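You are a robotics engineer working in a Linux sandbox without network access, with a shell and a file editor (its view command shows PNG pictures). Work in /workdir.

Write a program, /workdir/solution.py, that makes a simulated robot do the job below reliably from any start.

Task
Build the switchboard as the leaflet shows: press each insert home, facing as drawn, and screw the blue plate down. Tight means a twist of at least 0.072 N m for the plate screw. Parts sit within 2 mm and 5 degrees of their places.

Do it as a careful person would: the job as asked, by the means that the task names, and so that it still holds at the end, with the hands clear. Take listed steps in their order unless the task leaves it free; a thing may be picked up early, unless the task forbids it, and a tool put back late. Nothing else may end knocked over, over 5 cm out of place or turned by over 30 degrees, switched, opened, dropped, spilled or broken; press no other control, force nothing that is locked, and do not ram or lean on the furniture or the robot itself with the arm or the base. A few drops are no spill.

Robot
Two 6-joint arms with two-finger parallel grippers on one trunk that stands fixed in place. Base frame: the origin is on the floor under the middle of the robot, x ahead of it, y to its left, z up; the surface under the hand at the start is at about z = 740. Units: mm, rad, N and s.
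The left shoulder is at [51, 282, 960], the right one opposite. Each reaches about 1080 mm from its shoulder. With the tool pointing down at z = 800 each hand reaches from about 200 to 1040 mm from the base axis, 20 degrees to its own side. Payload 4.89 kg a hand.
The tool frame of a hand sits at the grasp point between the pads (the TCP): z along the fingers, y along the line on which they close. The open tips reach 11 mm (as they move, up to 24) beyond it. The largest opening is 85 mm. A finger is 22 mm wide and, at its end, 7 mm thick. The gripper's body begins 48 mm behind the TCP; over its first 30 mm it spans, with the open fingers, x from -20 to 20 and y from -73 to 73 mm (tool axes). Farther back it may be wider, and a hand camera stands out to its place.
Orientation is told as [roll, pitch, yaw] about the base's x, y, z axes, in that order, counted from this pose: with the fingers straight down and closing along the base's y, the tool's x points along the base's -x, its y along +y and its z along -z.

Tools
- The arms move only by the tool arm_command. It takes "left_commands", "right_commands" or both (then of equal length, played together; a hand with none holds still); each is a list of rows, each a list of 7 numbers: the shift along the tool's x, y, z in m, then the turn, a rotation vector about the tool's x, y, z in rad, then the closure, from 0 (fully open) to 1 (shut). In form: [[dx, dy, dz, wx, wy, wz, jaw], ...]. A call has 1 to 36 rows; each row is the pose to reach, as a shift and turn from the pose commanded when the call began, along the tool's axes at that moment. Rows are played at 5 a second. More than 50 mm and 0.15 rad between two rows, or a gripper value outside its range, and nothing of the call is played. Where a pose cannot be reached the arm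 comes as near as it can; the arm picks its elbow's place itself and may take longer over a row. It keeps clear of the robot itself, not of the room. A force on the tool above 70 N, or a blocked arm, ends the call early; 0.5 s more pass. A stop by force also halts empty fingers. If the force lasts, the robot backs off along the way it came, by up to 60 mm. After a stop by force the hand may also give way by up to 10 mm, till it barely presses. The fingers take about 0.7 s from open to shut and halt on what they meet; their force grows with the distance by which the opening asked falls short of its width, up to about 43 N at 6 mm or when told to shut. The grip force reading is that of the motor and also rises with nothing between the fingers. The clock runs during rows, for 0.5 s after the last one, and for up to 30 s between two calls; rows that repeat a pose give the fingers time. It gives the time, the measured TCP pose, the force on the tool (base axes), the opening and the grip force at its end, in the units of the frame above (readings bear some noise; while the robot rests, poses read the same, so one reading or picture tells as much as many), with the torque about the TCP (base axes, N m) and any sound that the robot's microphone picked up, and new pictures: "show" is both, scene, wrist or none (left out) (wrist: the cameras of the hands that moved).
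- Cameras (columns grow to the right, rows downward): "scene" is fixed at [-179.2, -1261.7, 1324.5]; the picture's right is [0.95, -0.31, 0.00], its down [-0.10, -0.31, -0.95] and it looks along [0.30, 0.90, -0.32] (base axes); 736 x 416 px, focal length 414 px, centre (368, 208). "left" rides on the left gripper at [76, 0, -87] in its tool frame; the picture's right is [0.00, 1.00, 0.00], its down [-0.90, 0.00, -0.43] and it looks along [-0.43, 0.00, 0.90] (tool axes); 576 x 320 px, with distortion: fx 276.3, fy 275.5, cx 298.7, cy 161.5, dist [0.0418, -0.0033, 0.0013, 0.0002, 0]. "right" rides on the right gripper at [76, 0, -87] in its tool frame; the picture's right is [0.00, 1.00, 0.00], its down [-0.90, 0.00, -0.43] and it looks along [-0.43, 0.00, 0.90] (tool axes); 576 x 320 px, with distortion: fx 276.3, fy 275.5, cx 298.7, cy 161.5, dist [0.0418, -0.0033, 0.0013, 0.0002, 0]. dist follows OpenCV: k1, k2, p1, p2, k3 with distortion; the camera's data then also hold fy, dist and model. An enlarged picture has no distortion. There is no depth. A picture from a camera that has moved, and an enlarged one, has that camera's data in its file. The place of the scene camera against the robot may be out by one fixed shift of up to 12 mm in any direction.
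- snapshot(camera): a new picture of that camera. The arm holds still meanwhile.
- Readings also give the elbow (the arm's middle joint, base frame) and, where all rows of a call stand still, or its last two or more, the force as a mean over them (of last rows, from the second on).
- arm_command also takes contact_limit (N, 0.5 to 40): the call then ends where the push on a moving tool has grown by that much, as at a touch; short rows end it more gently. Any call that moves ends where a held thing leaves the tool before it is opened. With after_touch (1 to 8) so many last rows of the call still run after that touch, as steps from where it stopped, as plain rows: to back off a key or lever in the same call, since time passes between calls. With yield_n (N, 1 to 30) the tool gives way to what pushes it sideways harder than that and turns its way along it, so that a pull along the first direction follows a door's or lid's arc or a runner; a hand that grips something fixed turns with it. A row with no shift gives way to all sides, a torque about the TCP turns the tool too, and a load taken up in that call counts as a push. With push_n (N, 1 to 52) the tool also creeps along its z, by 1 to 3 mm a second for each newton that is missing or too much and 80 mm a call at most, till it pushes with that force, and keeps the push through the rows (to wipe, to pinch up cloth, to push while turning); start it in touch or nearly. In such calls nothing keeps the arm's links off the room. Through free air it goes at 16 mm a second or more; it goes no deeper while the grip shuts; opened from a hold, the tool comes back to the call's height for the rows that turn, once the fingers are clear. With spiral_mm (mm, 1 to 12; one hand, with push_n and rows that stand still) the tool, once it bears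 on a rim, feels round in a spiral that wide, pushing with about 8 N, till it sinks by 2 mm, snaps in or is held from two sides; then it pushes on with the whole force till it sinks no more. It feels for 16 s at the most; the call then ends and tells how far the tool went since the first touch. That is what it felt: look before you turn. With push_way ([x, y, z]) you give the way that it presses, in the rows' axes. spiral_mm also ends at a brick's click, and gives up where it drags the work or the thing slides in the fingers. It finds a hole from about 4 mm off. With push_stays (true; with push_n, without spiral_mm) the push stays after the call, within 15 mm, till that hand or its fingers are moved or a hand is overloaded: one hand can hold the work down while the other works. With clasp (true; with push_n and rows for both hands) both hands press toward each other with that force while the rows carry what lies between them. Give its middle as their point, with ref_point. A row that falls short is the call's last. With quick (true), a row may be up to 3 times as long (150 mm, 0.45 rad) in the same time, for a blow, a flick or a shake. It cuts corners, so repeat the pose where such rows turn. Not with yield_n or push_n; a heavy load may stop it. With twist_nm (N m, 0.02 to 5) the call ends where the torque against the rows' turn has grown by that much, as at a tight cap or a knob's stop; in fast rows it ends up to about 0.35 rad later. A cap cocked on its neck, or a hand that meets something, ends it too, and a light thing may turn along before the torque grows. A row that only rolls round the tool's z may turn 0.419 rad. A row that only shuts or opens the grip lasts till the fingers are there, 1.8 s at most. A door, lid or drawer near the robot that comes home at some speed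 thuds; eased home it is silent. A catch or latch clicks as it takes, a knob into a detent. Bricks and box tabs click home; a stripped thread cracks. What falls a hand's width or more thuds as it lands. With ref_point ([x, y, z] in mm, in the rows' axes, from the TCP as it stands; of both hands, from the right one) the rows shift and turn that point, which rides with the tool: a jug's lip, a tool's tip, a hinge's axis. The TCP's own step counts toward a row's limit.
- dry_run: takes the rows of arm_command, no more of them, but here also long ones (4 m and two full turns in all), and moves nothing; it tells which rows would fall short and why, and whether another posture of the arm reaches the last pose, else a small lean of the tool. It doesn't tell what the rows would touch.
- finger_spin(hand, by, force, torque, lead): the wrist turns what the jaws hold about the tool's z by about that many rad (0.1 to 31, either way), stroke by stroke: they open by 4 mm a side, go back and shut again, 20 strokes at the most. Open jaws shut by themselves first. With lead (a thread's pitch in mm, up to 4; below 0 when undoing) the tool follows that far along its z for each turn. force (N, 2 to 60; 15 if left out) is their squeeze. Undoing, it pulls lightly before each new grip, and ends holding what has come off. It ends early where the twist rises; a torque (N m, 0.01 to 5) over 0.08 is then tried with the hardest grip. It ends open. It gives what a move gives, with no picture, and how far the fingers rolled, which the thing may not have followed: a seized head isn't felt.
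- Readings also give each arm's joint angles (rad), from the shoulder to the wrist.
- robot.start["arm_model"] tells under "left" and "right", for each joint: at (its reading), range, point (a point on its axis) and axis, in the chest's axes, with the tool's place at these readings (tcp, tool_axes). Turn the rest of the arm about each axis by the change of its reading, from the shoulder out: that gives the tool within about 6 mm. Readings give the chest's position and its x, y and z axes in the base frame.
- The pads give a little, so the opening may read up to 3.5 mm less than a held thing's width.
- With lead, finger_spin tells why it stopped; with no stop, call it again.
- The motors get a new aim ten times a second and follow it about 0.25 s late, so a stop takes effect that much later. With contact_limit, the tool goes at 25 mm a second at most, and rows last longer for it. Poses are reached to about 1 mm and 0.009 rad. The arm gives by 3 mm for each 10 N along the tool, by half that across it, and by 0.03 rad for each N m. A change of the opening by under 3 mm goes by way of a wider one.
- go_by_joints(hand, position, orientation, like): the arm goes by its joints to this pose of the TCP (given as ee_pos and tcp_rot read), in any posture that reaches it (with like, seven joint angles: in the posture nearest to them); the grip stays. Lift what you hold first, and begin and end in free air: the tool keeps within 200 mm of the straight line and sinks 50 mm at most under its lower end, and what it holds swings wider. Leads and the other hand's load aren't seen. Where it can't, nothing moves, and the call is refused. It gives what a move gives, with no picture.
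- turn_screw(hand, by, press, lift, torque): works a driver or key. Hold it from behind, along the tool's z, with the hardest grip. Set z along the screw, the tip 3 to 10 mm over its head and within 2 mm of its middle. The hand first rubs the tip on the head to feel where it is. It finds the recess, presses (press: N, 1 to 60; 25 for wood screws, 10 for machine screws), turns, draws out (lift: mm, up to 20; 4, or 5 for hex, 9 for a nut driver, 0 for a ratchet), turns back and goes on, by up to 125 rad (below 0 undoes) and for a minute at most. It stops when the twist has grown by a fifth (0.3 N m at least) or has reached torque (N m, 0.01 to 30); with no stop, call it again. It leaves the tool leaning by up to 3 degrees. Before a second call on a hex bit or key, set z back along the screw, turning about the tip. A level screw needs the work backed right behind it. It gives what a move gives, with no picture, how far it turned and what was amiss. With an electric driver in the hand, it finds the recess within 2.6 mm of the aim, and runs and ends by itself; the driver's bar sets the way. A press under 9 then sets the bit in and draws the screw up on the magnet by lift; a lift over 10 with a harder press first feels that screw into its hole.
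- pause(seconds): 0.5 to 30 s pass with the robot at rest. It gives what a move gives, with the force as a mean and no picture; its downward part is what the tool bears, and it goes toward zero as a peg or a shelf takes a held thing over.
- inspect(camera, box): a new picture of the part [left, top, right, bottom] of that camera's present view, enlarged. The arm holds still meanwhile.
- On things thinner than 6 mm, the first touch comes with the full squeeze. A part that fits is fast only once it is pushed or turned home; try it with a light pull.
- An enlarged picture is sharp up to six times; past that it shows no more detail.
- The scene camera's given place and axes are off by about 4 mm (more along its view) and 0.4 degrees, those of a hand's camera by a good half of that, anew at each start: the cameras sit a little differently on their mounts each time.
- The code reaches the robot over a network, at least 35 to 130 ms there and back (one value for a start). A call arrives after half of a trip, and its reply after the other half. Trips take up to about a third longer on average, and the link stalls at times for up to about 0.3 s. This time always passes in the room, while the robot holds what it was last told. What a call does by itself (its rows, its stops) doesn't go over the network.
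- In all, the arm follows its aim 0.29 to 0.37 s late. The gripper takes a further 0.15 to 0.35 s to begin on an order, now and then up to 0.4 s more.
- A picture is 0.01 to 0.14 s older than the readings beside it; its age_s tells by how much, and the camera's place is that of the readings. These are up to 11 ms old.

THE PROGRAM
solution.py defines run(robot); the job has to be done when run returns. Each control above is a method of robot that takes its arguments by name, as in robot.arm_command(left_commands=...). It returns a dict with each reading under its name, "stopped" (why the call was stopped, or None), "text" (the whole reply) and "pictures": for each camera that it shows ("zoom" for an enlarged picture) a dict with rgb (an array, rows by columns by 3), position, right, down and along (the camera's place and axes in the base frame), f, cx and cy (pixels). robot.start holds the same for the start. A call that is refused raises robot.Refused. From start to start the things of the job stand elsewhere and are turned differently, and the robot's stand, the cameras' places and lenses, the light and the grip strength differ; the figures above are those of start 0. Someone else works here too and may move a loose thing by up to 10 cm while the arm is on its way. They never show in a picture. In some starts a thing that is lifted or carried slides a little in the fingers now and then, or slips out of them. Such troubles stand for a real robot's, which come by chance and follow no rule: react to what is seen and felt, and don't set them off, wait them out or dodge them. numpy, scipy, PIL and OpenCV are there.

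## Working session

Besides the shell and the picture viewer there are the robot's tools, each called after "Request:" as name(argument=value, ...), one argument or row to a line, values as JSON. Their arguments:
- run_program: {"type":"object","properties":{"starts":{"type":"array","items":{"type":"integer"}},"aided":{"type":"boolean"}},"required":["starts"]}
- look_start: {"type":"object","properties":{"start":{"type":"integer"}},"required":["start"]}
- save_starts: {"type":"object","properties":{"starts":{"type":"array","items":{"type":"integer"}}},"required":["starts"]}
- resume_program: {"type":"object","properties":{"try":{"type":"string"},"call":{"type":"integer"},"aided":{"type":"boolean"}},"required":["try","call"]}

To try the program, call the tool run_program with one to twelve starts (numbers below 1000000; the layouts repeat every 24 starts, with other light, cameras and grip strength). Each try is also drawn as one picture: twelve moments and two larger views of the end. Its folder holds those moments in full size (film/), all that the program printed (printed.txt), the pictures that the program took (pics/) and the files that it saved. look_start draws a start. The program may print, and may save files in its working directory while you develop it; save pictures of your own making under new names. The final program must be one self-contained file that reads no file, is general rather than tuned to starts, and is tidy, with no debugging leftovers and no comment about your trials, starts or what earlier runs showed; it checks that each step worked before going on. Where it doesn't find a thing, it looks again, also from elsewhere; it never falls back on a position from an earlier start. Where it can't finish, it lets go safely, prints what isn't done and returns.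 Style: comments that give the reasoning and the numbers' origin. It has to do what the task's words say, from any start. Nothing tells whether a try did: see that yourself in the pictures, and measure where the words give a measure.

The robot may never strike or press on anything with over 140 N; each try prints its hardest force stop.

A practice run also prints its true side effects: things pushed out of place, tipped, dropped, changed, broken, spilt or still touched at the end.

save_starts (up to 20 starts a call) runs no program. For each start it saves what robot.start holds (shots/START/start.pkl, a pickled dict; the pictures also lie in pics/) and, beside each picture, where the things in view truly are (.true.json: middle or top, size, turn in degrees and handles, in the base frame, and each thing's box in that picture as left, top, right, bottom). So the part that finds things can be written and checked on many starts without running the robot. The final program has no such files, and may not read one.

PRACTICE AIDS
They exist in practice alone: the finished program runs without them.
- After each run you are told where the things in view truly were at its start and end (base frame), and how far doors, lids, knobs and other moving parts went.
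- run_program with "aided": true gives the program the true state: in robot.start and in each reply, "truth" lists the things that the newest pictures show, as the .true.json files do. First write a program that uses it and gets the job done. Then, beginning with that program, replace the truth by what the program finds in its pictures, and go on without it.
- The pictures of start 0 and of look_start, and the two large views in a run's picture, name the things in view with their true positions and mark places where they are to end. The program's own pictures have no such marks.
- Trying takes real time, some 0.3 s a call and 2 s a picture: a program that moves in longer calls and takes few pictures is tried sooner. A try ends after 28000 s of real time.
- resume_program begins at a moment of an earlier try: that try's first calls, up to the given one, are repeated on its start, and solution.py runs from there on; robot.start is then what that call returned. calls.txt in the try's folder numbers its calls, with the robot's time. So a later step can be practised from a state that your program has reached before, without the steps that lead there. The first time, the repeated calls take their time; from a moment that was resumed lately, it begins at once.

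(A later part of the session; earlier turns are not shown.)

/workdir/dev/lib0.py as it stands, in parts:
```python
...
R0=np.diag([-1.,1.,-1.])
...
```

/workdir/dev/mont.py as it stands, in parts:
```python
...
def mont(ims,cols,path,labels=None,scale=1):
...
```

View /workdir/v/a.png

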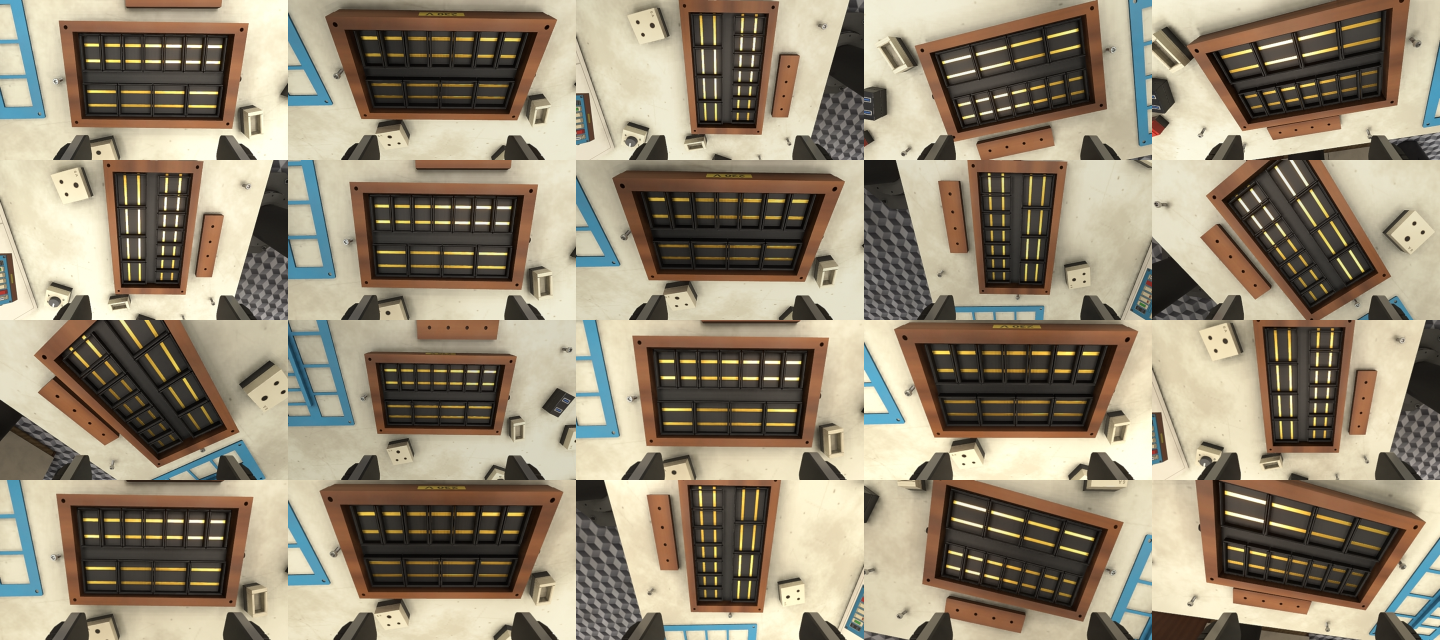

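```bash
cd /workdir; cat > dev/core1.py <<'EOF'
import math, pickle
import numpy as np, cv2
from scipy.spatial.transform import Rotation as Rot
from scipy.optimize import least_squares
from scipy.ndimage import gaussian_filter1d
def rv(w): return cv2.Rodrigues(np.array(w,float))[0]
def Rz(a): return rv([0,0,a])
class View:
    def __init__(s,pic,hand=None):
        s.rgb=pic['rgb']; s.f,s.c=pic['f'],np.array([pic['cx'],pic['cy']]); s.hand=hand
        U,_,Vt=np.linalg.svd(np.array([pic['right'],pic['down'],pic['along']]).T); s.R0=U@Vt; s.p0=np.array(pic['position'])
        s.set(np.zeros(6))
    def set(s,e):
        s.R=s.R0@rv(e[3:6]); s.p=s.p0+s.R0@e[:3]
    def proj(s,P):
        q=(P-s.p)@s.R; return s.c+s.f*q[...,:2]/q[...,2:]
class Shape:
    def __init__(s): s.P=[];s.T=[];s.D=[];s.box=[];s.tag=[]
    def line(s,a,b,d,n=None,tag=''):
        a,b=np.array(a,float),np.array(b,float); L=np.linalg.norm(b-a); n=n or max(2,int(L/3))
        for k in range(n): s.P.append(a+(b-a)*(k+1)/(n+1)); s.T.append((b-a)/L); s.D.append(d); s.tag.append(tag)
    def rect(s,x,y,z,w,h,sg,n=None,tag=''):
        for k in (-1,1):
            s.line((x-w/2,y+k*h/2,z),(x+w/2,y+k*h/2,z),(0,k*sg,0),n and n[0],tag); s.line((x+k*w/2,y-h/2,z),(x+k*w/2,y+h/2,z),(k*sg,0,0),n and n[1],tag)
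    def ring(s,x,y,z,r,sg,n=12,tag=''):
        for a in np.arange(n)*2*np.pi/n:
            c,t=math.cos(a),math.sin(a); s.P.append((x+r*c,y+r*t,z)); s.T.append((-t,c,0)); s.D.append((sg*c,sg*t,0)); s.tag.append(tag)
    def done(s):
        s.P,s.T,s.D=[np.array(a,float) for a in (s.P,s.T,s.D)]; s.tag=np.array(s.tag); return s
def hidden(P,eye,boxes,m=0.3):
    out=np.zeros(len(P),bool); d=eye-P; d=np.where(abs(d)<1e-9,1e-9,d)
    for lo,hi in boxes:
        a=(np.array(lo)+m-P)/d; b=(np.array(hi)-m-P)/d
        t0=np.minimum(a,b).max(1); t1=np.maximum(a,b).min(1)
        out|=(t1>np.maximum(t0,0))&(t0<1)
    return out
def match(v,grey,sh,R,t,rng,thr=3):
    W=sh.P@R.T+t; uv=v.proj(W); tn=v.proj(W+0.1*sh.T@R.T)-uv; tn/=np.linalg.norm(tn,axis=1)[:,None]+1e-9
    n=np.c_[-tn[:,1],tn[:,0]]; sg=np.sign(((v.proj(W+0.1*sh.D@R.T)-uv)*n).sum(1)); n=n*np.where(sg==0,1,sg)[:,None]
    H,Wd=grey.shape
    ok=~hidden(sh.P,R.T@(v.p-t),sh.box)&(uv[:,0]>3)&(uv[:,0]<Wd-4)&(uv[:,1]>3)&(uv[:,1]<H-4)
    o=np.arange(-rng-2,rng+2.01,0.5)
    pr=0
    for k in (-1,0,1):
        q=(uv[:,None]+o[None,:,None]*n[:,None]+k*tn[:,None]).astype(np.float32)
        pr=pr+cv2.remap(grey,q[...,0],q[...,1],cv2.INTER_LINEAR,borderMode=cv2.BORDER_REPLICATE)/3
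    g=gaussian_filter1d(pr,1.6,axis=1,order=1)*2
    g=np.where(sg[:,None]==0,abs(g),g)
    pk=(g[:,1:-1]>=g[:,:-2])&(g[:,1:-1]>g[:,2:])&(abs(o[1:-1])<=rng)
    sc=np.where(pk,g[:,1:-1]*np.exp(-0.5*(o[1:-1]/(0.7*rng))**2),-1); i=sc.argmax(1)+1; r=np.arange(len(i))
    a,b,c=g[r,i-1],g[r,i],g[r,i+1]; off=o[i]+0.5*0.5*(a-c)/np.minimum(a-2*b+c,-1e-6)
    ok&=(sc.max(1)>0)&(b>thr)
    return dict(i=np.nonzero(ok)[0],n=n[ok],q=(uv+off[:,None]*n)[ok],w=b[ok],sg=abs(sg[ok]),uv=uv[ok])
def draw(v,ms,s=2):
    im=cv2.resize(v.rgb,None,fx=s,fy=s,interpolation=cv2.INTER_CUBIC)
    for m in ms:
        for a,b in zip(m['uv'],m['q']):
            cv2.circle(im,tuple(np.round((b+0.5)*s-0.5).astype(int)),1,(255,0,0),-1); cv2.circle(im,tuple(np.round((a+0.5)*s-0.5).astype(int)),1,(0,255,0),-1)
    return im
EOF
cat > dev/m3.py <<'EOF'
import sys; sys.path.insert(0,'dev')
from core1 import *; from mont import *
L=pickle.load(open('runs/006_start1/log.pkl','rb'))
V=[View(r['pictures']['zoom'],r['hand']) for n,r in L]
G=[v.rgb[...,0].astype(np.float32) for v in V]; GB=[v.rgb[...,2].astype(np.float32) for v in V]
D0=dict(w=244,h=148,iw=212,ih=122,hx=114,hy=66,hr=2.3,sz=10,sy=34,sd=11,sw=4)
def base(d):
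    s=Shape(); s.rect(0,0,34,d['w'],d['h'],1,(30,20),'out'); s.rect(0,0,34,d['iw'],d['ih'],1,(30,20),'in')
    for x in (-1,1):
        for y in (-1,1): s.ring(x*d['hx'],y*d['hy'],34,d['hr'],1,tag='hole')
    for r,xs in ((1,(-78,-26,26,78)),(-1,range(-87,88,29))):
        for x in xs:
            for k in (-1,1):
                for e in (-1,1):
                    y=r*d['sy']+k*d['sd']+e*d['sw']/2; s.line((x-5,y,d['sz']),(x+5,y,d['sz']),(0,-e,0),2,'strip')
    s.box=[((-122,-74,0),(122,-61,34)),((-122,61,0),(122,74,34)),((-122,-74,0),(-106,74,34)),((106,-74,0),(122,74,34))]
    s.box+=[((-100,y-2,0),(100,y+2,22)) for y in (-58,-10,10,58)]
    return s.done()
keys=list(D0)
x=np.r_[592,-133,740,np.radians(-91),np.zeros(12),0,[D0[k] for k in keys]]
def unpack(x):
    for v in V: v.set(x[4:10] if v.hand=='right' else x[10:16])
    return base(dict(zip(keys,x[17:]))),Rz(x[3]),x[:3]
for rng in (8,5,3,2,2):
    sh,R,t=unpack(x); M=[]
    for v,g,gb in zip(V,G,GB):
        m=match(v,g,sh,R,t,rng); m2=match(v,gb,sh,R,t,rng)
        k=sh.tag[m['i']]!='out'; k2=sh.tag[m2['i']]=='out'
        M.append({a:np.concatenate([m[a][k],m2[a][k2]]) for a in m})
    def res(x):
        sh,R,t=unpack(x)
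        return np.concatenate([((v.proj(sh.P[m['i']]@R.T+t)-m['q'])*m['n']).sum(1)-x[16] for v,m in zip(V,M)]+[x[16:17]])
    r=least_squares(res,x,loss='cauchy',f_scale=0.4,x_scale='jac',max_nfev=15); x=r.x
    print(rng,np.median(abs(r.fun)),len(r.fun))
np.set_printoptions(suppress=True,precision=4)
print(x[:3],np.degrees(x[3]),x[4:10],x[10:16],x[16],dict(zip(keys,x[17:].round(2))))
sh,R,t=unpack(x)
for v,m in zip(V,M):
    def r1(p): return ((v.proj(sh.P[m['i']]@(Rz(p[3])@R).T+t+p[:3])-m['q'])*m['n']).sum(1)-x[16]
    r=least_squares(r1,np.zeros(4),loss='cauchy',f_scale=0.4); print(v.hand,r.x.round(3),np.median(abs(r.fun)).round(3))
EOF
python3 dev/m3.py
```

```text
8 0.1625284852912134 5807
5 0.1486852646194263 6240
3 0.14935129551009893 6180
2 0.1490403241231761 6129
2 0.14826853610466564 6128
[ 592.779  -132.826   740.6957] -90.7081324269447 [-2.8649 -0.115  -1.8296  0.0012  0.0034 -0.0008] [-1.4537  4.507   7.2708  0.0014 -0.0031  0.0024] 0.2292735685096458 {'w': np.float64(243.89), 'h': np.float64(147.98), 'iw': np.float64(211.82), 'ih': np.float64(121.83), 'hx': np.float64(113.9), 'hy': np.float64(65.92), 'hr': np.float64(2.41), 'sz': np.float64(13.85), 'sy': np.float64(33.97), 'sd': np.float64(10.98), 'sw': np.float64(3.79)}
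right [-0.099  0.259 -0.183  0.   ] 0.073
right [ 0.012  0.046  0.038 -0.   ] 0.092
right [ 0.146  0.066 -0.122 -0.   ] 0.075
right [-0.004  0.11  -0.086  0.   ] 0.053
right [ 0.1    0.014 -0.108  0.   ] 0.075
right [0.145 0.07  0.132 0.   ] 0.069
right [0.033 0.207 0.069 0.   ] 0.068
right [0.221 0.065 0.147 0.   ] 0.105
right [ 0.1    0.052  0.106 -0.   ] 0.068
right [0.012 0.02  0.046 0.   ] 0.05
right [0.008 0.032 0.065 0.   ] 0.062
right [-0.074 -0.049  0.001 -0.   ] 0.063
left [-0.016 -0.079 -0.182 -0.   ] 0.073
left [-0.032  0.05   0.169 -0.001] 0.118
left [-0.531 -0.574 -0.165 -0.001] 0.087
left [-0.011 -0.123 -0.092 -0.   ] 0.081
left [-0.206 -0.227  0.058 -0.   ] 0.11
left [-0.022 -0.545 -0.127 -0.001] 0.072
left [-0.185 -1.001 -0.204  0.   ] 0.086
left [-0.129 -1.296 -0.234 -0.   ] 0.157
```

```bash
cd /workdir; cat >> dev/m3.py <<'EOF'
print('--- per hand')
sh,R,t=unpack(x)
for hand in ('right','left'):
  for free in (0,1,2):
    VM=[(v,m) for v,m in zip(V,M) if v.hand==hand]
    f0=[v.f for v,m in VM]
    def res(p):
        Q=Rz(p[3])@R
        if free>=1: Q=rv([p[11],p[12],0])@Q
        o=[]
        for (v,m),f in zip(VM,f0):
            v.set(p[4:10]); v.f=f*(1+(p[13] if free==2 else 0)); o.append(((v.proj(sh.P[m['i']]@Q.T+t+p[:3])-m['q'])*m['n']).sum(1)-p[10]); v.f=f
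        return np.concatenate(o+[p[11:]*1e-3])
    r=least_squares(res,np.zeros(14),loss='cauchy',f_scale=0.4,x_scale='jac'); p=r.x
    print(hand,free,(t+p[:3]).round(2),p[3:].round(4),np.median(abs(r.fun)).round(3))
    if free==0:
        for v,m in VM:
            def r1(q): return ((v.proj(sh.P[m['i']]@(Rz(p[3]+q[3])@R).T+t+p[:3]+q[:3])-m['q'])*m['n']).sum(1)-p[10]
            r=least_squares(r1,np.zeros(4),loss='cauchy',f_scale=0.4); print('    ',r.x.round(3),np.median(abs(r.fun)).round(3))
EOF
python3 dev/m3.py | sed -n '/per hand/,$p'
```

```text
--- per hand
right 0 [ 592.83 -132.75  740.84] [ 0.0018 -2.7806 -0.0547 -1.9901  0.0012  0.0035 -0.0025  0.2045  0.
  0.      0.    ] 0.117
     [-0.12   0.204 -0.192 -0.   ] 0.067
     [-0.069 -0.045  0.034 -0.   ] 0.085
     [ 0.081  0.002 -0.149 -0.   ] 0.071
     [-0.091  0.026 -0.094 -0.   ] 0.049
     [ 0.089 -0.051 -0.096  0.   ] 0.071
     [ 0.081  0.006  0.106 -0.   ] 0.066
     [0.01  0.157 0.059 0.   ] 0.064
     [ 0.14  -0.024  0.146  0.   ] 0.092
     [ 0.067 -0.031  0.083 -0.   ] 0.065
     [-0.031 -0.084  0.034 -0.   ] 0.047
     [-0.01  -0.011  0.051  0.   ] 0.064
     [-0.111 -0.124 -0.02  -0.   ] 0.064
right 1 [ 592.84 -132.75  740.84] [ 0.0017 -2.7838 -0.0709 -1.9909  0.0011  0.0035 -0.0024  0.2059  0.0002
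 -0.0006  0.    ] 0.115
right 2 [ 592.84 -132.75  740.82] [ 0.0016 -2.7889 -0.0842 -2.1929  0.0011  0.0035 -0.0024  0.2088  0.0001
 -0.0006  0.0009] 0.115
left 0 [ 592.6  -133.4   740.39] [ 0.0002 -3.35    3.8197  7.465  -0.0003  0.0016  0.0034  0.2714  0.
  0.      0.    ] 0.103
     [ 0.008  0.054 -0.103 -0.   ] 0.058
     [ 0.07   0.093  0.156 -0.   ] 0.089
     [-0.085  0.01   0.024 -0.   ] 0.059
     [ 0.018  0.006 -0.018 -0.   ] 0.063
     [-0.114 -0.184  0.056  0.   ] 0.076
     [-0.115  0.034  0.071 -0.   ] 0.06
     [ 0.013  0.033 -0.093  0.   ] 0.056
     [-0.014 -0.237 -0.18  -0.   ] 0.101
left 1 [ 592.62 -133.4   740.39] [ 0.0002 -3.3426  3.7709  7.4596 -0.0005  0.0016  0.0033  0.2739 -0.
 -0.0012  0.    ] 0.102
left 2 [ 592.62 -133.4   740.39] [ 0.0002 -3.3419  3.7733  7.4893 -0.0004  0.0016  0.0033  0.2737 -0.
 -0.0012 -0.0001] 0.102
```

```bash
cd /workdir; cat > dev/m4.py <<'EOF'
import sys; sys.path.insert(0,'dev')
from core1 import *; from mont import *
np.set_printoptions(suppress=True,precision=2,linewidth=200)
L=pickle.load(open('runs/005_start1/log.pkl','rb'))
EL=np.array([-3.35,3.82,7.465,-0.0003,0.0016,0.0034]); ER=np.array([-2.78,-0.055,-1.99,0.0012,0.0035,-0.0025])
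T=L[0][1]['truth']
def rect(v,O,A,B,ha,hb,s=5,grid=5):
    xs=np.arange(-ha,ha,1/s); ys=np.arange(hb,-hb,-1/s); X,Y=np.meshgrid(xs,ys)
    uv=v.proj(np.array(O)+X[...,None]*A+Y[...,None]*B).astype(np.float32)
    im=cv2.remap(v.rgb,uv[...,0],uv[...,1],cv2.INTER_CUBIC)
    for x in range(-int(ha)//grid*grid,int(ha),grid):
        for y in range(-int(hb)//grid*grid,int(hb),grid):
            cv2.circle(im,(int((x+ha)*s),int((hb-y)*s)),0 if x and y else 1,(0,255,0),-1)
    return im
import json
T=json.load(open('shots/1/pics/000_scene.true.json'))['things'][2:14]
ims=[]
for k,t in enumerate(T):
    if k in (1,2,7,8): continue
    va,vb=[View(r['pictures']['zoom']) for n,r in L[-24+2*k:][:2]]
    va.set(EL); vb.set(EL); R=Rz(np.radians(t['yaw'])); c=np.array([*t['centre'][:2],740.4]); h=24 if k==11 else 30
    ims.append(rect(va,c+[0,0,h],R[:,0],R[:,1],27,27)); ims.append(rect(vb,c+[0,0,h],R[:,0],R[:,1],27,27))
    e=R.T@(vb.p-c); ax=np.argmax(abs(e[:2])); n=R[:,ax]*np.sign(e[ax])
    ims.append(rect(vb,c+n*t['size'][ax]/2+[0,0,15],np.cross([0,0,1],n),np.array([0,0,1.]),27,27))
mont(ims,6,'v/a.png')
S=[View(r['pictures']['zoom']) for n,r in L if n=='screw']
for v in S: v.set(ER)
ims=[]
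for v in S[1:]:
    c=np.array([598,-277,750.8]); n=v.p-c; n[2]=0; n/=np.linalg.norm(n)
    ims.append(rect(v,c,np.cross([0,0,1],n),np.array([0,0,1.]),10,16,12,2))
ims.append(rect(S[0],[598,-277,760.8],np.array([1.,0,0]),np.array([0,1.,0]),10,16,12,2))
mont(ims,3,'v/b.png')
EOF
python3 dev/m4.py
```

```text
(no output)
```

View /workdir/v/a.png

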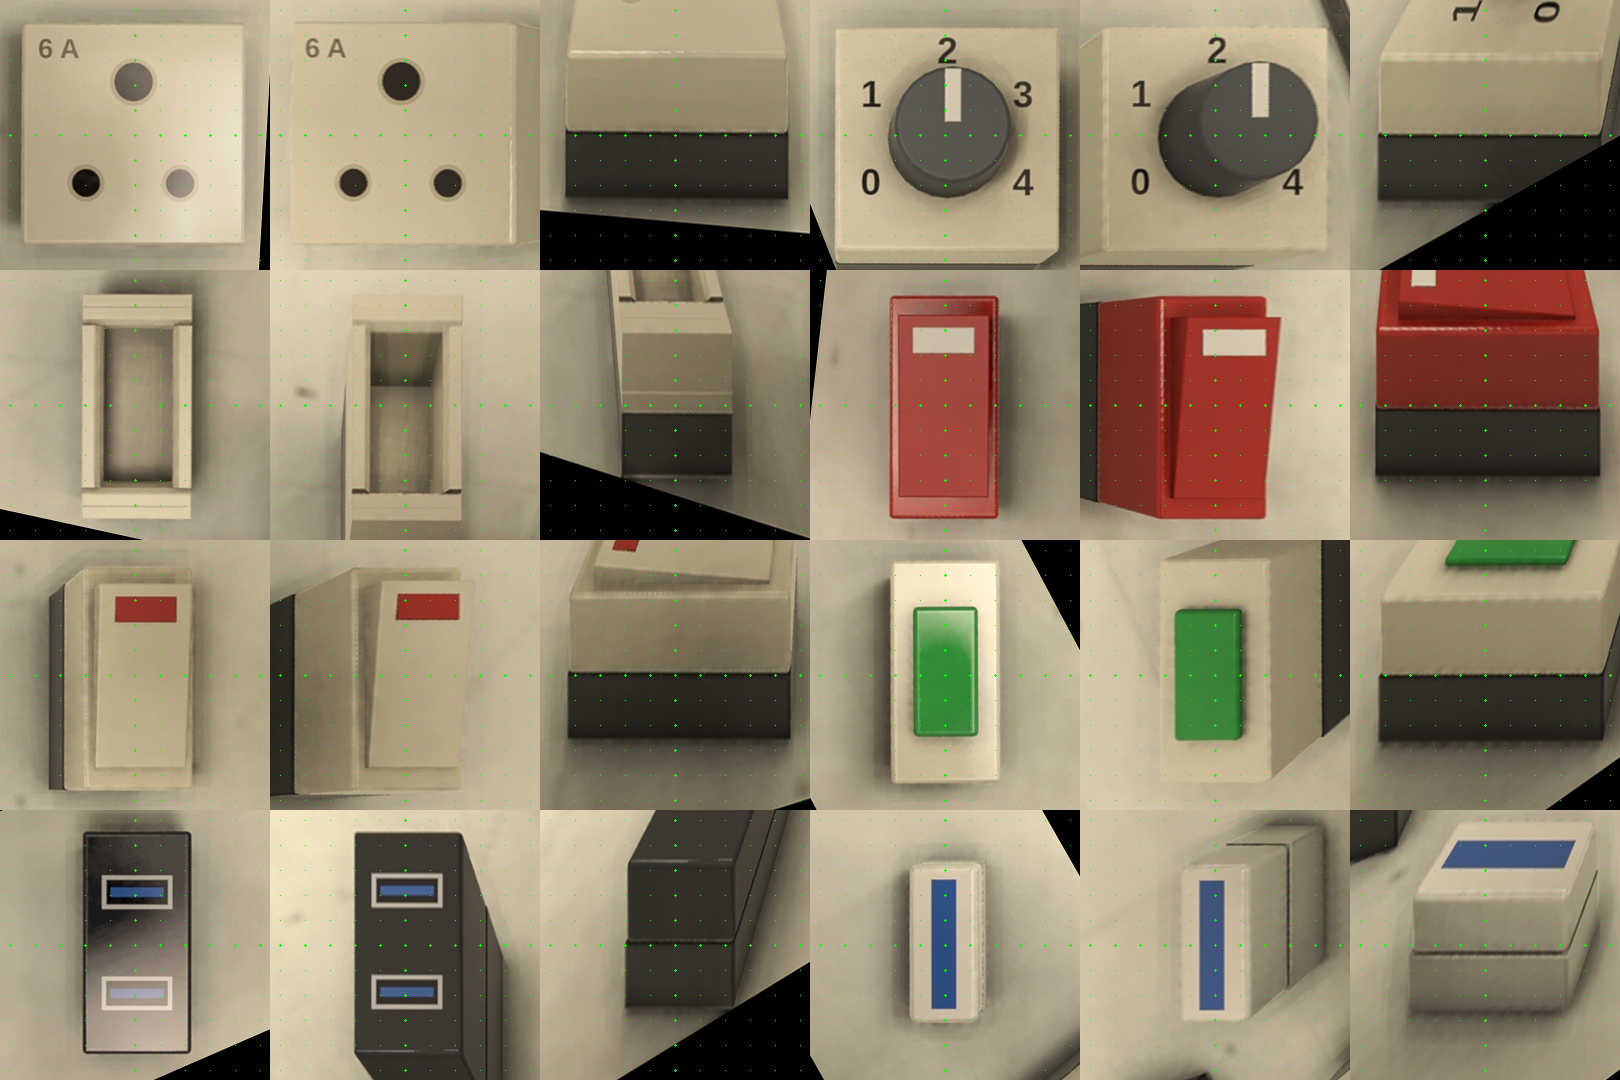

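View /workdir/v/b.png

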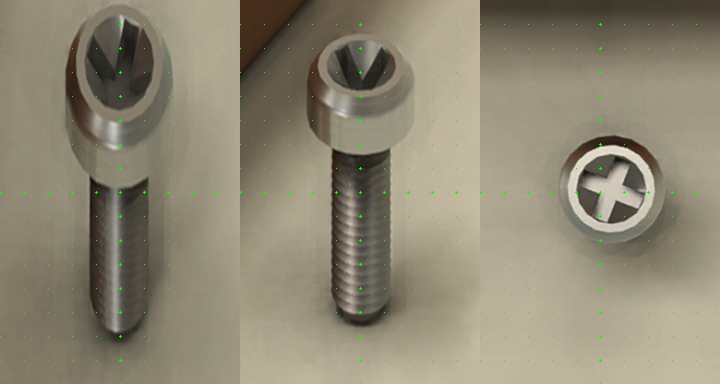

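```bash
cd /workdir; mkdir -p src; cat > src/10_basics.py <<'EOF'
"""Builds the switchboard of the leaflet: twelve inserts, the blue plate and its four screws.

Units are mm, rad, N and s.  A pose is a 4 x 4 matrix.  A thing's own frame has its origin in
the middle of its underside, z up, and y toward the side that the leaflet draws at the top.
"""
import itertools
import math

import cv2
import numpy as np
from scipy.ndimage import gaussian_filter1d
from scipy.optimize import least_squares
from scipy.spatial.transform import Rotation

TABLE = 740.0                                   # height of the bench, as the task gives it
UP = np.array([0.0, 0.0, 1.0])


# ------------------------------------------------------------------------------------ poses

def shift(x=0.0, y=0.0, z=0.0):
    pose = np.eye(4)
    pose[:3, 3] = x, y, z
    return pose


def turn(x=0.0, y=0.0, z=0.0):
    """The turn by a rotation vector."""
    pose = np.eye(4)
    pose[:3, :3] = cv2.Rodrigues(np.array([x, y, z], float))[0]
    return pose


def inverse(pose):
    return np.linalg.inv(pose)


def carry(pose, points):
    return np.asarray(points, float) @ pose[:3, :3].T + pose[:3, 3]


def rotation_of(pose):
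    return Rotation.from_matrix(pose[:3, :3]).as_rotvec()


def yaw_of(pose):
    return math.atan2(-pose[0, 1], pose[1, 1])


def wrap(angle):
    return (angle + math.pi) % (2 * math.pi) - math.pi


def norm(vector):
    return float(np.linalg.norm(vector))


def gap(a, b):
    """Distance and angle between two poses."""
    return norm(a[:3, 3] - b[:3, 3]), norm(rotation_of(inverse(a) @ b))


def on_table(x, y, yaw=0.0):
    return shift(x, y, TABLE) @ turn(z=yaw)


DOWN = np.diag([-1.0, 1.0, -1.0, 1.0])          # the tool with roll, pitch and yaw at 0
EOF
cat > src/20_shapes.py <<'EOF'


# ----------------------------------------------------------------------------------- shapes

# Colours as a camera shows them, as a share of the bare bench's colour.
BENCH = (1.0, 1.0, 1.0)
CREAM = (1.08, 1.04, 0.97)
WHITE = (1.08, 1.07, 1.1)
BLACK = (0.27, 0.27, 0.3)
GREY = (0.46, 0.46, 0.52)
STEEL = (0.62, 0.62, 0.64)
RED = (0.88, 0.3, 0.3)
GREEN = (0.3, 0.78, 0.36)
BLUE = (0.3, 0.48, 0.85)
SKY = (0.35, 0.72, 1.0)
WOOD = (0.7, 0.42, 0.3)
BRASS = (1.1, 0.9, 0.4)
SIDE_LIGHT = 0.74                               # an upright face against one that looks up


class Shape:
    """A thing as coloured blocks and upright rods, with points along their edges."""

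    def __init__(self, name, size, spacing=2.5, facings=1):
        self.name, self.size = name, np.array(size, float)
        self.spacing = spacing                  # between edge points
        self.facings = facings                  # 2 if it looks the same after half a turn
        self.blocks, self.rods = np.zeros((0, 9)), np.zeros((0, 8))
        self.points, self.tangents = np.zeros((0, 3)), np.zeros((0, 3))

    def add_edge(self, points, tangents):
        self.points = np.vstack([self.points, points])
        self.tangents = np.vstack([self.tangents, np.broadcast_to(tangents, points.shape)])

    def block(self, x, y, width, length, bottom, top, colour, edges=True):
        low = np.array([x - width / 2, y - length / 2, bottom])
        high = np.array([x + width / 2, y + length / 2, top])
        self.blocks = np.vstack([self.blocks, [*low, *high, *colour]])
        flat = top - bottom < 0.5               # a print has one outline, not two
        for axis in range((2 if flat else 3) if edges else 0):
            count = max(1, round((high - low)[axis] / self.spacing))
            ends = [(low[k],) if k == axis else (top,) if flat and k == 2 else (low[k], high[k])
                    for k in range(3)]
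            for start in itertools.product(*ends):
                steps = (np.arange(count) + 0.5) / count * (high - low)[axis]
                self.add_edge(start + np.outer(steps, np.eye(3)[axis]), np.eye(3)[axis])
        return self

    def rod(self, x, y, radius, bottom, top, colour):
        self.rods = np.vstack([self.rods, [x, y, radius, bottom, top, *colour]])
        angle = np.linspace(0, 2 * math.pi, max(12, round(7 * radius / self.spacing)), False)
        c, s = np.cos(angle), np.sin(angle)
        for z in (top,) if top - bottom < 0.5 else (bottom, top):
            self.add_edge(np.c_[x + radius * c, y + radius * s, z + 0 * c], np.c_[-s, c, 0 * c])
        return self

    def outline(self, eye):
        """Edge points and their directions, with the flanks of the rods as seen from eye."""
        points, tangents = [self.points], [self.tangents]
        for x, y, radius, bottom, top in self.rods[:, :5]:
            distance = math.hypot(eye[0] - x, eye[1] - y)
            if top - bottom > 2 and distance > 2 * radius:
                z = np.arange(bottom + 0.8, top - 0.5, self.spacing / 2)
                for side in (-1, 1):
                    a = math.atan2(eye[1] - y, eye[0] - x) + side * math.acos(radius / distance)
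                    points.append(np.outer(z, UP) + [x + radius * math.cos(a),
                                                     y + radius * math.sin(a), 0])
                    tangents.append(np.tile(UP, (len(z), 1)))
        return np.vstack(points), np.vstack(tangents)

    def cast(self, eye, rays, up):
        """How far each ray (own frame) goes till it meets the thing, and the colour there."""
        rays = np.where(abs(rays) < 1e-9, 1e-9, rays)
        depths, lights = [], []
        if len(self.blocks):
            enter, leave, rise = -np.inf, np.inf, 0.0
            for axis in range(3):
                a = (self.blocks[:, axis] - eye[axis]) / rays[:, axis, None]
                b = (self.blocks[:, axis + 3] - eye[axis]) / rays[:, axis, None]
                near = np.minimum(a, b)
                rise = np.where(near > enter, -np.sign(rays[:, axis, None]) * up[axis], rise)
                enter, leave = np.maximum(enter, near), np.minimum(leave, np.maximum(a, b))
            depths.append(np.where((enter < leave) & (enter > 0), enter, np.inf))
            lights.append(rise)
        if len(self.rods):
            x, y, radius, bottom, top = self.rods[:, :5].T
            dx, dy, dz = rays.T[:, :, None]
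            level = dx * dx + dy * dy
            middle = ((x - eye[0]) * dx + (y - eye[1]) * dy) / level
            inside = middle ** 2 - ((x - eye[0]) ** 2 + (y - eye[1]) ** 2 - radius ** 2) / level
            half = np.sqrt(np.maximum(inside, 0))
            a, b = (bottom - eye[2]) / dz, (top - eye[2]) / dz
            enter = np.maximum(middle - half, np.minimum(a, b))
            leave = np.minimum(middle + half, np.maximum(a, b))
            depths.append(np.where((enter < leave) & (enter > 0), enter, np.inf))
            lights.append(np.where(enter > middle - half, -np.sign(dz) * up[2], 0.0))
        depths, lights = np.hstack(depths), np.hstack(lights)
        first, index = depths.argmin(1), np.arange(len(rays))
        light = SIDE_LIGHT + (1 - SIDE_LIGHT) * np.clip(lights[index, first], 0, 1)
        colours = np.vstack([self.blocks[:, 6:], self.rods[:, 5:]])
        return depths[index, first], colours[first] * light[:, None]


# All sizes below were measured in enlarged pictures taken from several sides.
WIDE, NARROW = 44.6, 21.6                       # an insert's footprint: WIDE long, either across
FOOT, CAP = 14.0, 30.0                          # tops of its dark foot and of its cap
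PRINT = 0.05                                    # thickness given to a print or a painted hole


def insert_shape(name, width, height, colour, facings=1):
    shape = Shape(name, (width, WIDE, height), facings=facings)
    shape.block(0, 0, width, WIDE, 0, FOOT, BLACK)
    return shape.block(0, 0, width, WIDE, FOOT, CAP, colour) if colour else shape


def socket_shape():
    shape = insert_shape("socket", WIDE, CAP, CREAM)
    for x, y, radius in (0, 11, 3.7), (-9.5, -9.3, 2.8), (9.5, -9.3, 2.8):
        shape.rod(x, y, radius, CAP, CAP + PRINT, BLACK)
    return shape


def regulator_shape():
    shape = insert_shape("regulator", WIDE, 39, CREAM).rod(0, 0, 11.7, CAP, 39, GREY)
    return shape.block(0, 6.2, 3.2, 10.4, 39, 39 + PRINT, WHITE)


def switch_shape(name, colour, mark):
    # The rocker slopes, so only its raised end is modelled, and only the mark's edges are used.
    shape = insert_shape(name, NARROW, 34, colour).block(0, 12, 18, 12, CAP, 33.2, colour, False)
    return shape.block(0, 13, 12, 5, 33.2, 33.2 + PRINT, mark)


def lamp_shape():
    return insert_shape("pilot lamp", NARROW, 32, CREAM, 2).block(0, 0, 13, 26, CAP, 31.6, GREEN)


def outlet_shape():
    shape = insert_shape("charging outlet", NARROW, CAP, BLACK, 2)
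    for y in -10, 10:
        shape.block(0, y, 14, 6.5, CAP, CAP + PRINT, WHITE)
        shape.block(0, y, 12.4, 4.8, CAP, CAP + 2 * PRINT, BLACK, False)
        shape.block(0, y, 11, 2, CAP, CAP + 3 * PRINT, BLUE, False)
    return shape


FUSE_FLOOR = 18.0                               # the floor of the fuse base's pocket


def fuse_base_shape():
    shape = insert_shape("fuse base", NARROW, CAP, None, 2)
    shape.block(0, 0, NARROW, WIDE, FOOT, FUSE_FLOOR, CREAM)
    shape.block(0, 0, 15, 33, FUSE_FLOOR, FUSE_FLOOR + PRINT, np.multiply(CREAM, 0.75), False)
    for side in -1, 1:
        shape.block(side * 9.1, 0, 3.4, WIDE, FUSE_FLOOR, CAP, CREAM)
        shape.block(0, side * 19.35, NARROW, 5.9, FUSE_FLOOR, CAP, CREAM)
    return shape


def bridge_shape():
    shape = Shape("fuse bridge", (14, 32, 24), 2.0, 2).block(0, 0, 13.8, 31.8, 0, 24, WHITE)
    return shape.block(0, 0, 5, 26, 24, 24 + PRINT, BLUE)


SHANK, HEAD = 16.0, 4.3                         # lengths of an M5 plate screw


def screw_shape():
    shape = Shape("screw", (9, 9, SHANK + HEAD), 1.2)
    shape.rod(0, 0, 2.5, 0.4, SHANK, np.multiply(STEEL, 0.85))
    return shape.rod(0, 0, 4.5, SHANK, SHANK + HEAD - 0.8, STEEL)


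RIM, FLOOR, BAY_TOP = 34.0, 14.0, 25.0          # heights in the base: frame, bay floor, bay walls
ROW = 34.0                                      # the two rows lie at y = +ROW and -ROW
WIDE_BAYS = [(x, ROW) for x in (-78, -26, 26, 78)]
NARROW_BAYS = [(x, -ROW) for x in range(-87, 88, 29)]
HOLES = [(-114, -66), (114, 66), (114, -66), (-114, 66)]        # crosswise, as one tightens them


def base_shape():
    shape = Shape("base", (244, 148, RIM), 5.0)
    shape.block(0, 0, 212, 122, 0, FLOOR, BLACK, False)
    for side in -1, 1:
        shape.block(0, side * 67.5, 244, 13, 0, RIM, WOOD)
        shape.block(side * 114, 0, 16, 148, 0, RIM, WOOD)
    for x, y in HOLES:
        shape.rod(x, y, 2.4, RIM, RIM + PRINT, (0.1, 0.1, 0.1))
    for bays, width in (WIDE_BAYS, WIDE), (NARROW_BAYS, NARROW):
        row = bays[0][1]
        for side in -1, 1:
            shape.block(0, row + side * 11, 200, 3.9, FLOOR, FLOOR + PRINT, BRASS)
            shape.block(0, row + side * 24, 204, 3, FLOOR, BAY_TOP, BLACK, False)
        pitch = bays[1][0] - bays[0][0]
        for x in np.arange(len(bays) + 1) * pitch + bays[0][0] - pitch / 2:
            shape.block(x, row, pitch - width - 0.6, 45, FLOOR, BAY_TOP - 1, BLACK, False)
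    return shape


SHEET, RIB, RIB_TOP = 3.0, 7.0, 12.0            # the plate's thickness; its rib's width and top


def plate_shape():
    shape = Shape("plate", (244, 148, RIB_TOP), 5.0)
    shape.block(0, 0, 240, 21.6, 0, SHEET, SKY).block(0, 0, 150, RIB, SHEET, RIB_TOP, SKY)
    for side in -1, 1:
        shape.block(0, side * 65.6, 244, 16.8, 0, SHEET, SKY)
    for bays, window in (WIDE_BAYS, 46.4), (NARROW_BAYS, 23.4):
        sides = [-122] + [x + k * window / 2 for x, _ in bays for k in (-1, 1)] + [122]
        for left, right in zip(sides[::2], sides[1::2]):
            shape.block((left + right) / 2, bays[0][1], right - left, 68, 0, SHEET, SKY)
    for x, y in HOLES:
        shape.rod(x, y, 2.9, SHEET, SHEET + PRINT, (0.6, 0.6, 0.6))
    return shape


SOCKET, REGULATOR, FUSE_BASE = socket_shape(), regulator_shape(), fuse_base_shape()
MAIN_SWITCH = switch_shape("main switch", RED, WHITE)
SWITCH = switch_shape("cream switch", CREAM, RED)
LAMP, OUTLET, BRIDGE, SCREW = lamp_shape(), outlet_shape(), bridge_shape(), screw_shape()
BASE, PLATE = base_shape(), plate_shape()

# The leaflet's steps 2 to 6 in their order: each insert with its seat in the base's frame.
INSERTS = [(shape, shift(*bay, FLOOR)) for shape, bay in zip(
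    [SOCKET, SOCKET, SOCKET, REGULATOR,
     FUSE_BASE, MAIN_SWITCH, SWITCH, SWITCH, SWITCH, LAMP, OUTLET], WIDE_BAYS + NARROW_BAYS)]
INSERTS.append((BRIDGE, shift(*NARROW_BAYS[0], FLOOR + FUSE_FLOOR)))


def tip_depth(opening):
    """How far the finger tips reach beyond the TCP (felt on the bench at these openings)."""
    return float(np.interp(opening, [0, 13, 25, 42, 55, 68, 85],
                           [23.9, 24.2, 24.0, 22.2, 19.8, 16.8, 10.9]))


def finger_shape(opening):
    """The fingers and their links in the tool's frame, for what they hide in a picture."""
    shape, tip = Shape("fingers", (0, 0, 0)), tip_depth(opening)
    for side in -1, 1:
        shape.block(0, side * (opening / 2 + 4.5), 23, 9, tip - 15, tip + 0.5, BLACK, False)
        shape.block(0, side * (opening / 2 + 9), 23, 18, tip - 40, tip - 15, BLACK, False)
        shape.block(0, side * (opening / 2 + 30), 40, 60, -70, tip - 38, BLACK, False)
    return shape
EOF
cat > src/30_vision.py <<'EOF'


# ----------------------------------------------------------------------------------- vision

class View:
    """A picture without distortion, the camera's pose, and what the hand hides in it."""

    def __init__(self, picture, tool=None, opening=85.0):
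        self.rgb = picture["rgb"].astype(np.float32)
        self.height, self.width = self.rgb.shape[:2]
        self.f, self.centre = picture["f"], np.array([picture["cx"], picture["cy"]])
        self.stated = camera_pose(picture)
        self.camera = self.stated               # replaced once the camera's mount is known
        self.tool = tool
        self.blinds = [] if tool is None else [(finger_shape(opening), tool)]

    def pixels(self, points):
        local = (points - self.camera[:3, 3]) @ self.camera[:3, :3]
        return self.centre + self.f * local[..., :2] / np.maximum(local[..., 2:], 1.0)

    def rays(self, pixels):
        local = np.c_[(pixels - self.centre) / self.f, np.ones(len(pixels))]
        return local @ self.camera[:3, :3].T / np.linalg.norm(local, axis=1)[:, None]

    def inside(self, pixels, margin=2):
        size = np.array([self.width, self.height])
        return ((pixels > margin) & (pixels < size - 1 - margin)).all(-1)

    def colours(self, pixels):
        grid = pixels.astype(np.float32)
        return cv2.remap(self.rgb, grid[..., 0], grid[..., 1], cv2.INTER_LINEAR,
                         borderMode=cv2.BORDER_REPLICATE)

    def scale(self, point):
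        """Pixels to the mm at that point."""
        return self.f / max((point - self.camera[:3, 3]) @ self.camera[:3, 2], 1.0)


def camera_pose(picture):
    axes = np.array([picture["right"], picture["down"], picture["along"]], float).T
    pose = shift(*picture["position"])
    pose[:3, :3] = Rotation.from_matrix(axes).as_matrix()
    return pose


def render(scene, eye, rays):
    """Depth and colour along rays through a scene, which is a list of (shape, pose)."""
    depth, colour = np.full(len(rays), np.inf), np.tile(BENCH, (len(rays), 1))
    for shape, pose in scene:
        far, shade = shape.cast(carry(inverse(pose), eye), rays @ pose[:3, :3], pose[2, :3])
        nearer = far < depth
        depth[nearer], colour[nearer] = far[nearer], shade[nearer]
    return depth, colour


class Edges:
    """The edges of a thing that a view should show, and the picture's slope across each.

    The step of colour that the model gives for an edge picks that edge out from shadows and
    from its neighbours, which step another way.
    """

    STEP = 0.5                                  # px between samples across an edge

    def __init__(self, view, shape, pose, reach, others=()):
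        eye = view.camera[:3, 3]
        points, tangents = shape.outline(carry(inverse(pose), eye))
        shown = view.inside(view.pixels(carry(pose, points)))
        points, tangents = points[shown], tangents[shown]
        world = carry(pose, points)
        at = view.pixels(world)
        along = view.pixels(carry(pose, points + 0.1 * tangents)) - at
        along /= np.linalg.norm(along, axis=1)[:, None] + 1e-9
        across = along[:, ::-1] * [-1, 1]
        # Rays right beside the edge tell whether it shows; rays 1.5 px off, whether it stands
        # clear of other edges.
        probes = np.vstack([at + k * across for k in (-0.05, 0.05, -1.5, 1.5)])
        depth, colour = render([(shape, pose), *others, *view.blinds], eye, view.rays(probes))
        depth, colour = depth.reshape(4, -1), colour.reshape(4, -1, 3)
        step, wider = colour[1] - colour[0], colour[3] - colour[2]
        strength = np.linalg.norm(step, axis=1)
        keep = ((depth[:2].min(0) > np.linalg.norm(world - eye, axis=1) - 0.7) & (strength > 0.3)
                & (np.linalg.norm(step - wider, axis=1) < 0.5 * strength))
        # Turn each normal toward the brighter side, so that one number takes up the blur's bias.
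        bright = np.where(step[keep].sum(1) > 0, 1.0, -1.0)[:, None]
        self.view, self.points, self.at = view, points[keep], at[keep]
        self.across, self.strength = across[keep] * bright, strength[keep]
        self.reach = max(2.0, reach * view.scale(pose[:3, 3]))
        self.offsets = np.arange(-round(self.reach) - 3, round(self.reach) + 3.1, self.STEP)
        self.slope = np.zeros((len(self.at), len(self.offsets)))
        if len(self.at):
            line = self.at[:, None] + self.offsets[:, None] * self.across[:, None]
            seen = sum(view.colours(line + k * along[keep, None]) for k in (-1, 0, 1)) / 3
            profile = (seen * (step[keep] * bright / strength[keep, None])[:, None]).sum(2)
            self.slope = gaussian_filter1d(profile, 1.8, axis=1, order=1) / self.STEP

    def match(self):
        """Picks for each edge the steepest slope near where it should be."""
        slope, offsets = self.slope, self.offsets[1:-1]
        middle = slope[:, 1:-1]
        peak = (middle >= slope[:, :-2]) & (middle > slope[:, 2:]) & (abs(offsets) <= self.reach)
        worth = np.where(peak, middle * np.exp(-(offsets / self.reach) ** 2), 0)
        best, index = worth.argmax(1) + 1, np.arange(len(slope))
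        a, b, c = (slope[index, best + k] for k in (-1, 0, 1))
        offset = self.offsets[best] + self.STEP * (a - c) / (2 * np.minimum(a - 2 * b + c, -1e-6))
        self.found = self.at + np.clip(offset, -99, 99)[:, None] * self.across
        # Grain gives slopes up to about 3 grey levels a pixel; from 15 on an edge is plain.
        self.weight = np.where(worth.max(1) > 0, np.clip((b - 3) / 12, 0, 1), 0)
        return self

    def misses(self, pose):
        return ((self.view.pixels(carry(pose, self.points)) - self.found) * self.across).sum(1)


def nudged(pose, change, axes, pivot):
    """The pose shifted along and turned about the given axes, through the point pivot."""
    return (shift(*(pivot + axes @ change[:3])) @ turn(*(axes @ change[3:6]))
            @ shift(*-pivot) @ pose)


def sweep(views, shape, pose, reach, swing, others=()):
    """Tries a grid of shifts and turns on the bench; gives the pose with the most edges met."""
    edges = [Edges(view, shape, pose, 1.5 * reach + swing * shape.size.max() / 2, others)
             for view in views]
    steps = np.linspace(-reach, reach, 21)
    turns = np.linspace(-swing, swing, 9) if swing else [0.0]
    grid = np.array(list(itertools.product(steps, steps, turns)))
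    votes = np.zeros(len(grid))
    for edge in edges:
        if len(edge.at):
            moves = []
            for change in np.eye(6)[[0, 1, 5]] * 0.01:
                moved = carry(nudged(pose, change, np.eye(3), pose[:3, 3]), edge.points)
                moves.append(((edge.view.pixels(moved) - edge.at) * edge.across).sum(1) / 0.01)
            blur = max(1.0, reach / 20 * edge.view.scale(pose[:3, 3]) / edge.STEP)
            worth = gaussian_filter1d(np.clip(edge.slope, -10, 15), blur, axis=1)
            column = np.rint((grid @ np.array(moves) - edge.offsets[0]) / edge.STEP).astype(int)
            votes += worth[np.arange(len(worth)), column.clip(0, worth.shape[1] - 1)].sum(1)
    x, y, yaw = grid[votes.argmax()]
    return nudged(pose, np.array([x, y, 0, 0, 0, yaw]), np.eye(3), pose[:3, 3])


FLAT = (30, 30, 0.01, 1e-4, 1e-4, 1.0)          # how freely a thing that lies on the bench is fitted


def fit(views, shape, pose, freedom=FLAT, reaches=(2.5, 1.2, 0.6), others=(), axes=np.eye(3)):
    """Lays a shape's edges on those in the views.  Gives its pose and the share of edges met.

    freedom is how far it is expected to be off, along and about the axes.
    """
    start, pivot = pose, carry(pose, [0, 0, shape.size[2]])
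    freedom = np.append(freedom, 0.3)           # last: the blur's bias in px
    change, met = np.zeros(7), 0.0
    for reach in reaches:
        edges = [Edges(view, shape, pose, reach, others).match() for view in views]
        weight = np.concatenate([edge.weight for edge in edges])
        if weight.sum() < 6:
            return pose, 0.0

        def misses(change):
            moved = nudged(start, change * freedom, axes, pivot)
            return np.concatenate([edge.misses(moved) for edge in edges]) - change[6] * freedom[6]

        slack = max(0.5, edges[0].reach / 5)
        for _ in range(4):                      # Gauss-Newton, with Cauchy weights against strays
            miss = misses(change)
            slopes = np.array([misses(change + 1e-3 * e) - miss for e in np.eye(7)]).T / 1e-3
            weighted = slopes.T * weight / (1 + (miss / slack) ** 2)
            change -= np.linalg.solve(weighted @ slopes + np.eye(7), weighted @ miss + change)
        pose = nudged(start, change * freedom, axes, pivot)
        close = max(1.0, 0.4 * views[0].scale(pivot))
        met = float(np.mean((abs(misses(change)) < close) & (weight > 0.1)))
    return pose, met
EOF
cat > dev/dbg.py <<'EOF'


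# ---- dev helpers
import pickle, time
np.set_printoptions(suppress=True, precision=2, linewidth=200)
def draw(view, shape, pose, others=(), s=2, reach=1.0, im=None):
    if im is None: im = cv2.resize(view.rgb.astype(np.uint8), None, fx=s, fy=s, interpolation=cv2.INTER_CUBIC)
    e = Edges(view, shape, pose, reach, others).match()
    for a, b, w in zip(e.at, e.found, e.weight):
        if w > 0.1: cv2.circle(im, tuple(np.round((b + 0.5) * s - 0.5).astype(int)), 1, (255, 0, 0), -1)
        cv2.circle(im, tuple(np.round((a + 0.5) * s - 0.5).astype(int)), 1, (0, 255, 0), -1)
    return im
NAMES = {'wooden switchboard base': BASE, 'blue face plate': PLATE, 'three pin socket': SOCKET, 'iron regulator': REGULATOR, 'fuse base': FUSE_BASE, 'red main switch': MAIN_SWITCH, 'cream switch': SWITCH, 'green pilot lamp': LAMP, 'black charging outlet': OUTLET, 'white fuse bridge': BRIDGE, 'plate screw': SCREW}
def true_things(T): return [(NAMES[t['name']], on_table(*t['centre'][:2], math.radians(t['yaw']))) for t in T if t['name'] in NAMES]
def P6(T): return np.r_[T[:3, 3], np.degrees(rotation_of(T))].round(2)
EOF
cat > dev/mk.sh <<'EOF'
#!/bin/bash
# usage: mk.sh [extra files]; builds solution.py from src plus extras, and dev/S.py for offline use
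cd /workdir; cat src/*.py "$@" > solution.py; cat src/*.py dev/dbg.py > dev/S.py; python3 -m py_compile solution.py
EOF
chmod +x dev/mk.sh; dev/mk.sh; cat > dev/t1.py <<'EOF'
import sys,json; sys.path.insert(0,'dev')
from S import *; from mont import *
L=pickle.load(open('runs/005_start1/log.pkl','rb'))
def E(e): return shift(*e[:3])@turn(*e[3:])
EL=E([-3.35,3.82,7.465,-0.0003,0.0016,0.0034]); ER=E([-2.78,-0.055,-1.99,0.0012,0.0035,-0.0025])
T=true_things(json.load(open('shots/1/pics/000_scene.true.json'))['things'])
def V(r,e):
    v=View(r['pictures']['zoom']); v.camera=v.stated@e; return v
ims=[]
F=(30,30,30,1e-4,1e-4,1)
def go(vs,sh,p):
    t=time.time(); p0=p
    p=sweep(vs,sh,p@shift(3,-2,0.4),6,0.1); q,m=fit(vs,sh,p,F)
    print(sh.name,P6(inverse(p0)@q),round(m,2),[ (P6(inverse(q)@a)[[0,1,5]],round(b,2)) for a,b in [fit([v],sh,q) for v in vs]],round(time.time()-t,2)); return q
for k,(sh,p) in enumerate(T[2:14]):
    vs=[V(r,EL) for n,r in L[-24+2*k:][:2]]; q=go(vs,sh,p)
    if k not in (1,2,7,8): ims.append(draw(vs[1],sh,q,s=1.5)[:,170:-170])
for name,k in (('base',0),('plate',1),('screw',14)):
    vs=[V(r,ER) for n,r in L if n==name]; q=go(vs,*T[k]); ims.append(draw(vs[1 if k!=1 else 2],T[k][0],q,s=1.5)[:,170:-170])
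mont(ims,4,'v/a.png',scale=0.8)
EOF
python3 dev/t1.py
```

```text
socket [-0.52 -0.11  1.23  0.    0.   -0.02] 0.86 [(array([ 0.05, -0.1 , -0.34]), 1.0), (array([-0.09,  0.15, -0.24]), 0.84)] 0.23
socket [ 0.26 -1.16  2.23  0.    0.    0.26] 0.9 [(array([ 0.14, -0.28, -0.03]), 1.0), (array([-0.01,  0.02, -0.01]), 0.92)] 0.24
socket [-1.08 -0.03  0.66 -0.    0.   -0.1 ] 0.84 [(array([-0.  , -0.08,  0.02]), 0.83), (array([ 0.31, -0.03,  0.02]), 0.89)] 0.21
regulator [ 0.36 -0.66  0.58  0.   -0.   -0.12] 0.82 [(array([-0.03, -0.04,  0.  ]), 0.84), (array([ 0.01,  0.05, -0.01]), 0.81)] 0.29
fuse base [ 0.22 -0.19 -0.15 -0.    0.   -0.14] 0.75 [(array([ 0.06, -0.03, -0.47]), 0.74), (array([ 0.01, -0.03,  0.  ]), 0.7)] 0.24
main switch [-0.33 -0.4   1.04  0.   -0.   -0.14] 0.96 [(array([0.  , 0.04, 0.1 ]), 1.0), (array([ 0.04, -0.02, -0.11]), 0.94)] 0.19
cream switch [ 0.65 -0.59  1.06  0.   -0.   -0.11] 0.79 [(array([-0.01, -0.01,  0.03]), 0.82), (array([ 0.08,  0.08, -0.02]), 0.77)] 0.24
cream switch [-1.21 -0.25  0.57  0.   -0.    0.48] 0.72 [(array([ 0.27, -0.01, -0.19]), 1.0), (array([-0.01,  0.01,  0.08]), 0.69)] 0.18
cream switch [ 0.27 -0.23  0.83  0.    0.   -0.46] 0.85 [(array([0.01, 0.01, 0.17]), 1.0), (array([ 0.07, -0.03, -0.03]), 0.7)] 0.15
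pilot lamp [-0.05  0.87  1.46  0.    0.    0.25] 0.82 [(array([ 0.01, -0.1 , -0.  ]), 1.0), (array([-0.01,  0.01, -0.02]), 0.8)] 0.2
charging outlet [ 0.34  0.54  0.43 -0.    0.   -0.12] 1.0 [(array([-0.02,  0.  ,  0.1 ]), 1.0), (array([0.1 , 0.07, 0.04]), 0.97)] 0.19
fuse bridge [-0.34  0.4   0.46 -0.   -0.   -0.17] 0.65 [(array([-0.  ,  0.58,  0.09]), 0.59), (array([ 0.03,  0.01, -0.14]), 0.78)] 0.17
base [-0.35  0.89  0.33  0.    0.    0.37] 0.95 [(array([-0.05,  0.12,  0.  ]), 0.98), (array([ 0.18, -0.02,  0.02]), 0.91), (array([-0.33, -0.32,  0.04]), 0.99)] 0.74
plate [-0.01  0.14  0.94  0.   -0.    0.26] 0.92 [(array([ 0.05, -0.05, -0.02]), 0.99), (array([0.02, 0.07, 0.  ]), 0.97), (array([-0.03,  0.01,  0.01]), 0.92)] 0.93
screw [-0.29  0.29  0.85  0.   -0.   -2.73] 0.85 [(array([-0.4 ,  0.37, 25.1 ]), 0.77), (array([ 0.  , -0.03, 23.85]), 0.94), (array([-0.04,  0.01, 15.  ]), 0.95)] 0.21
```

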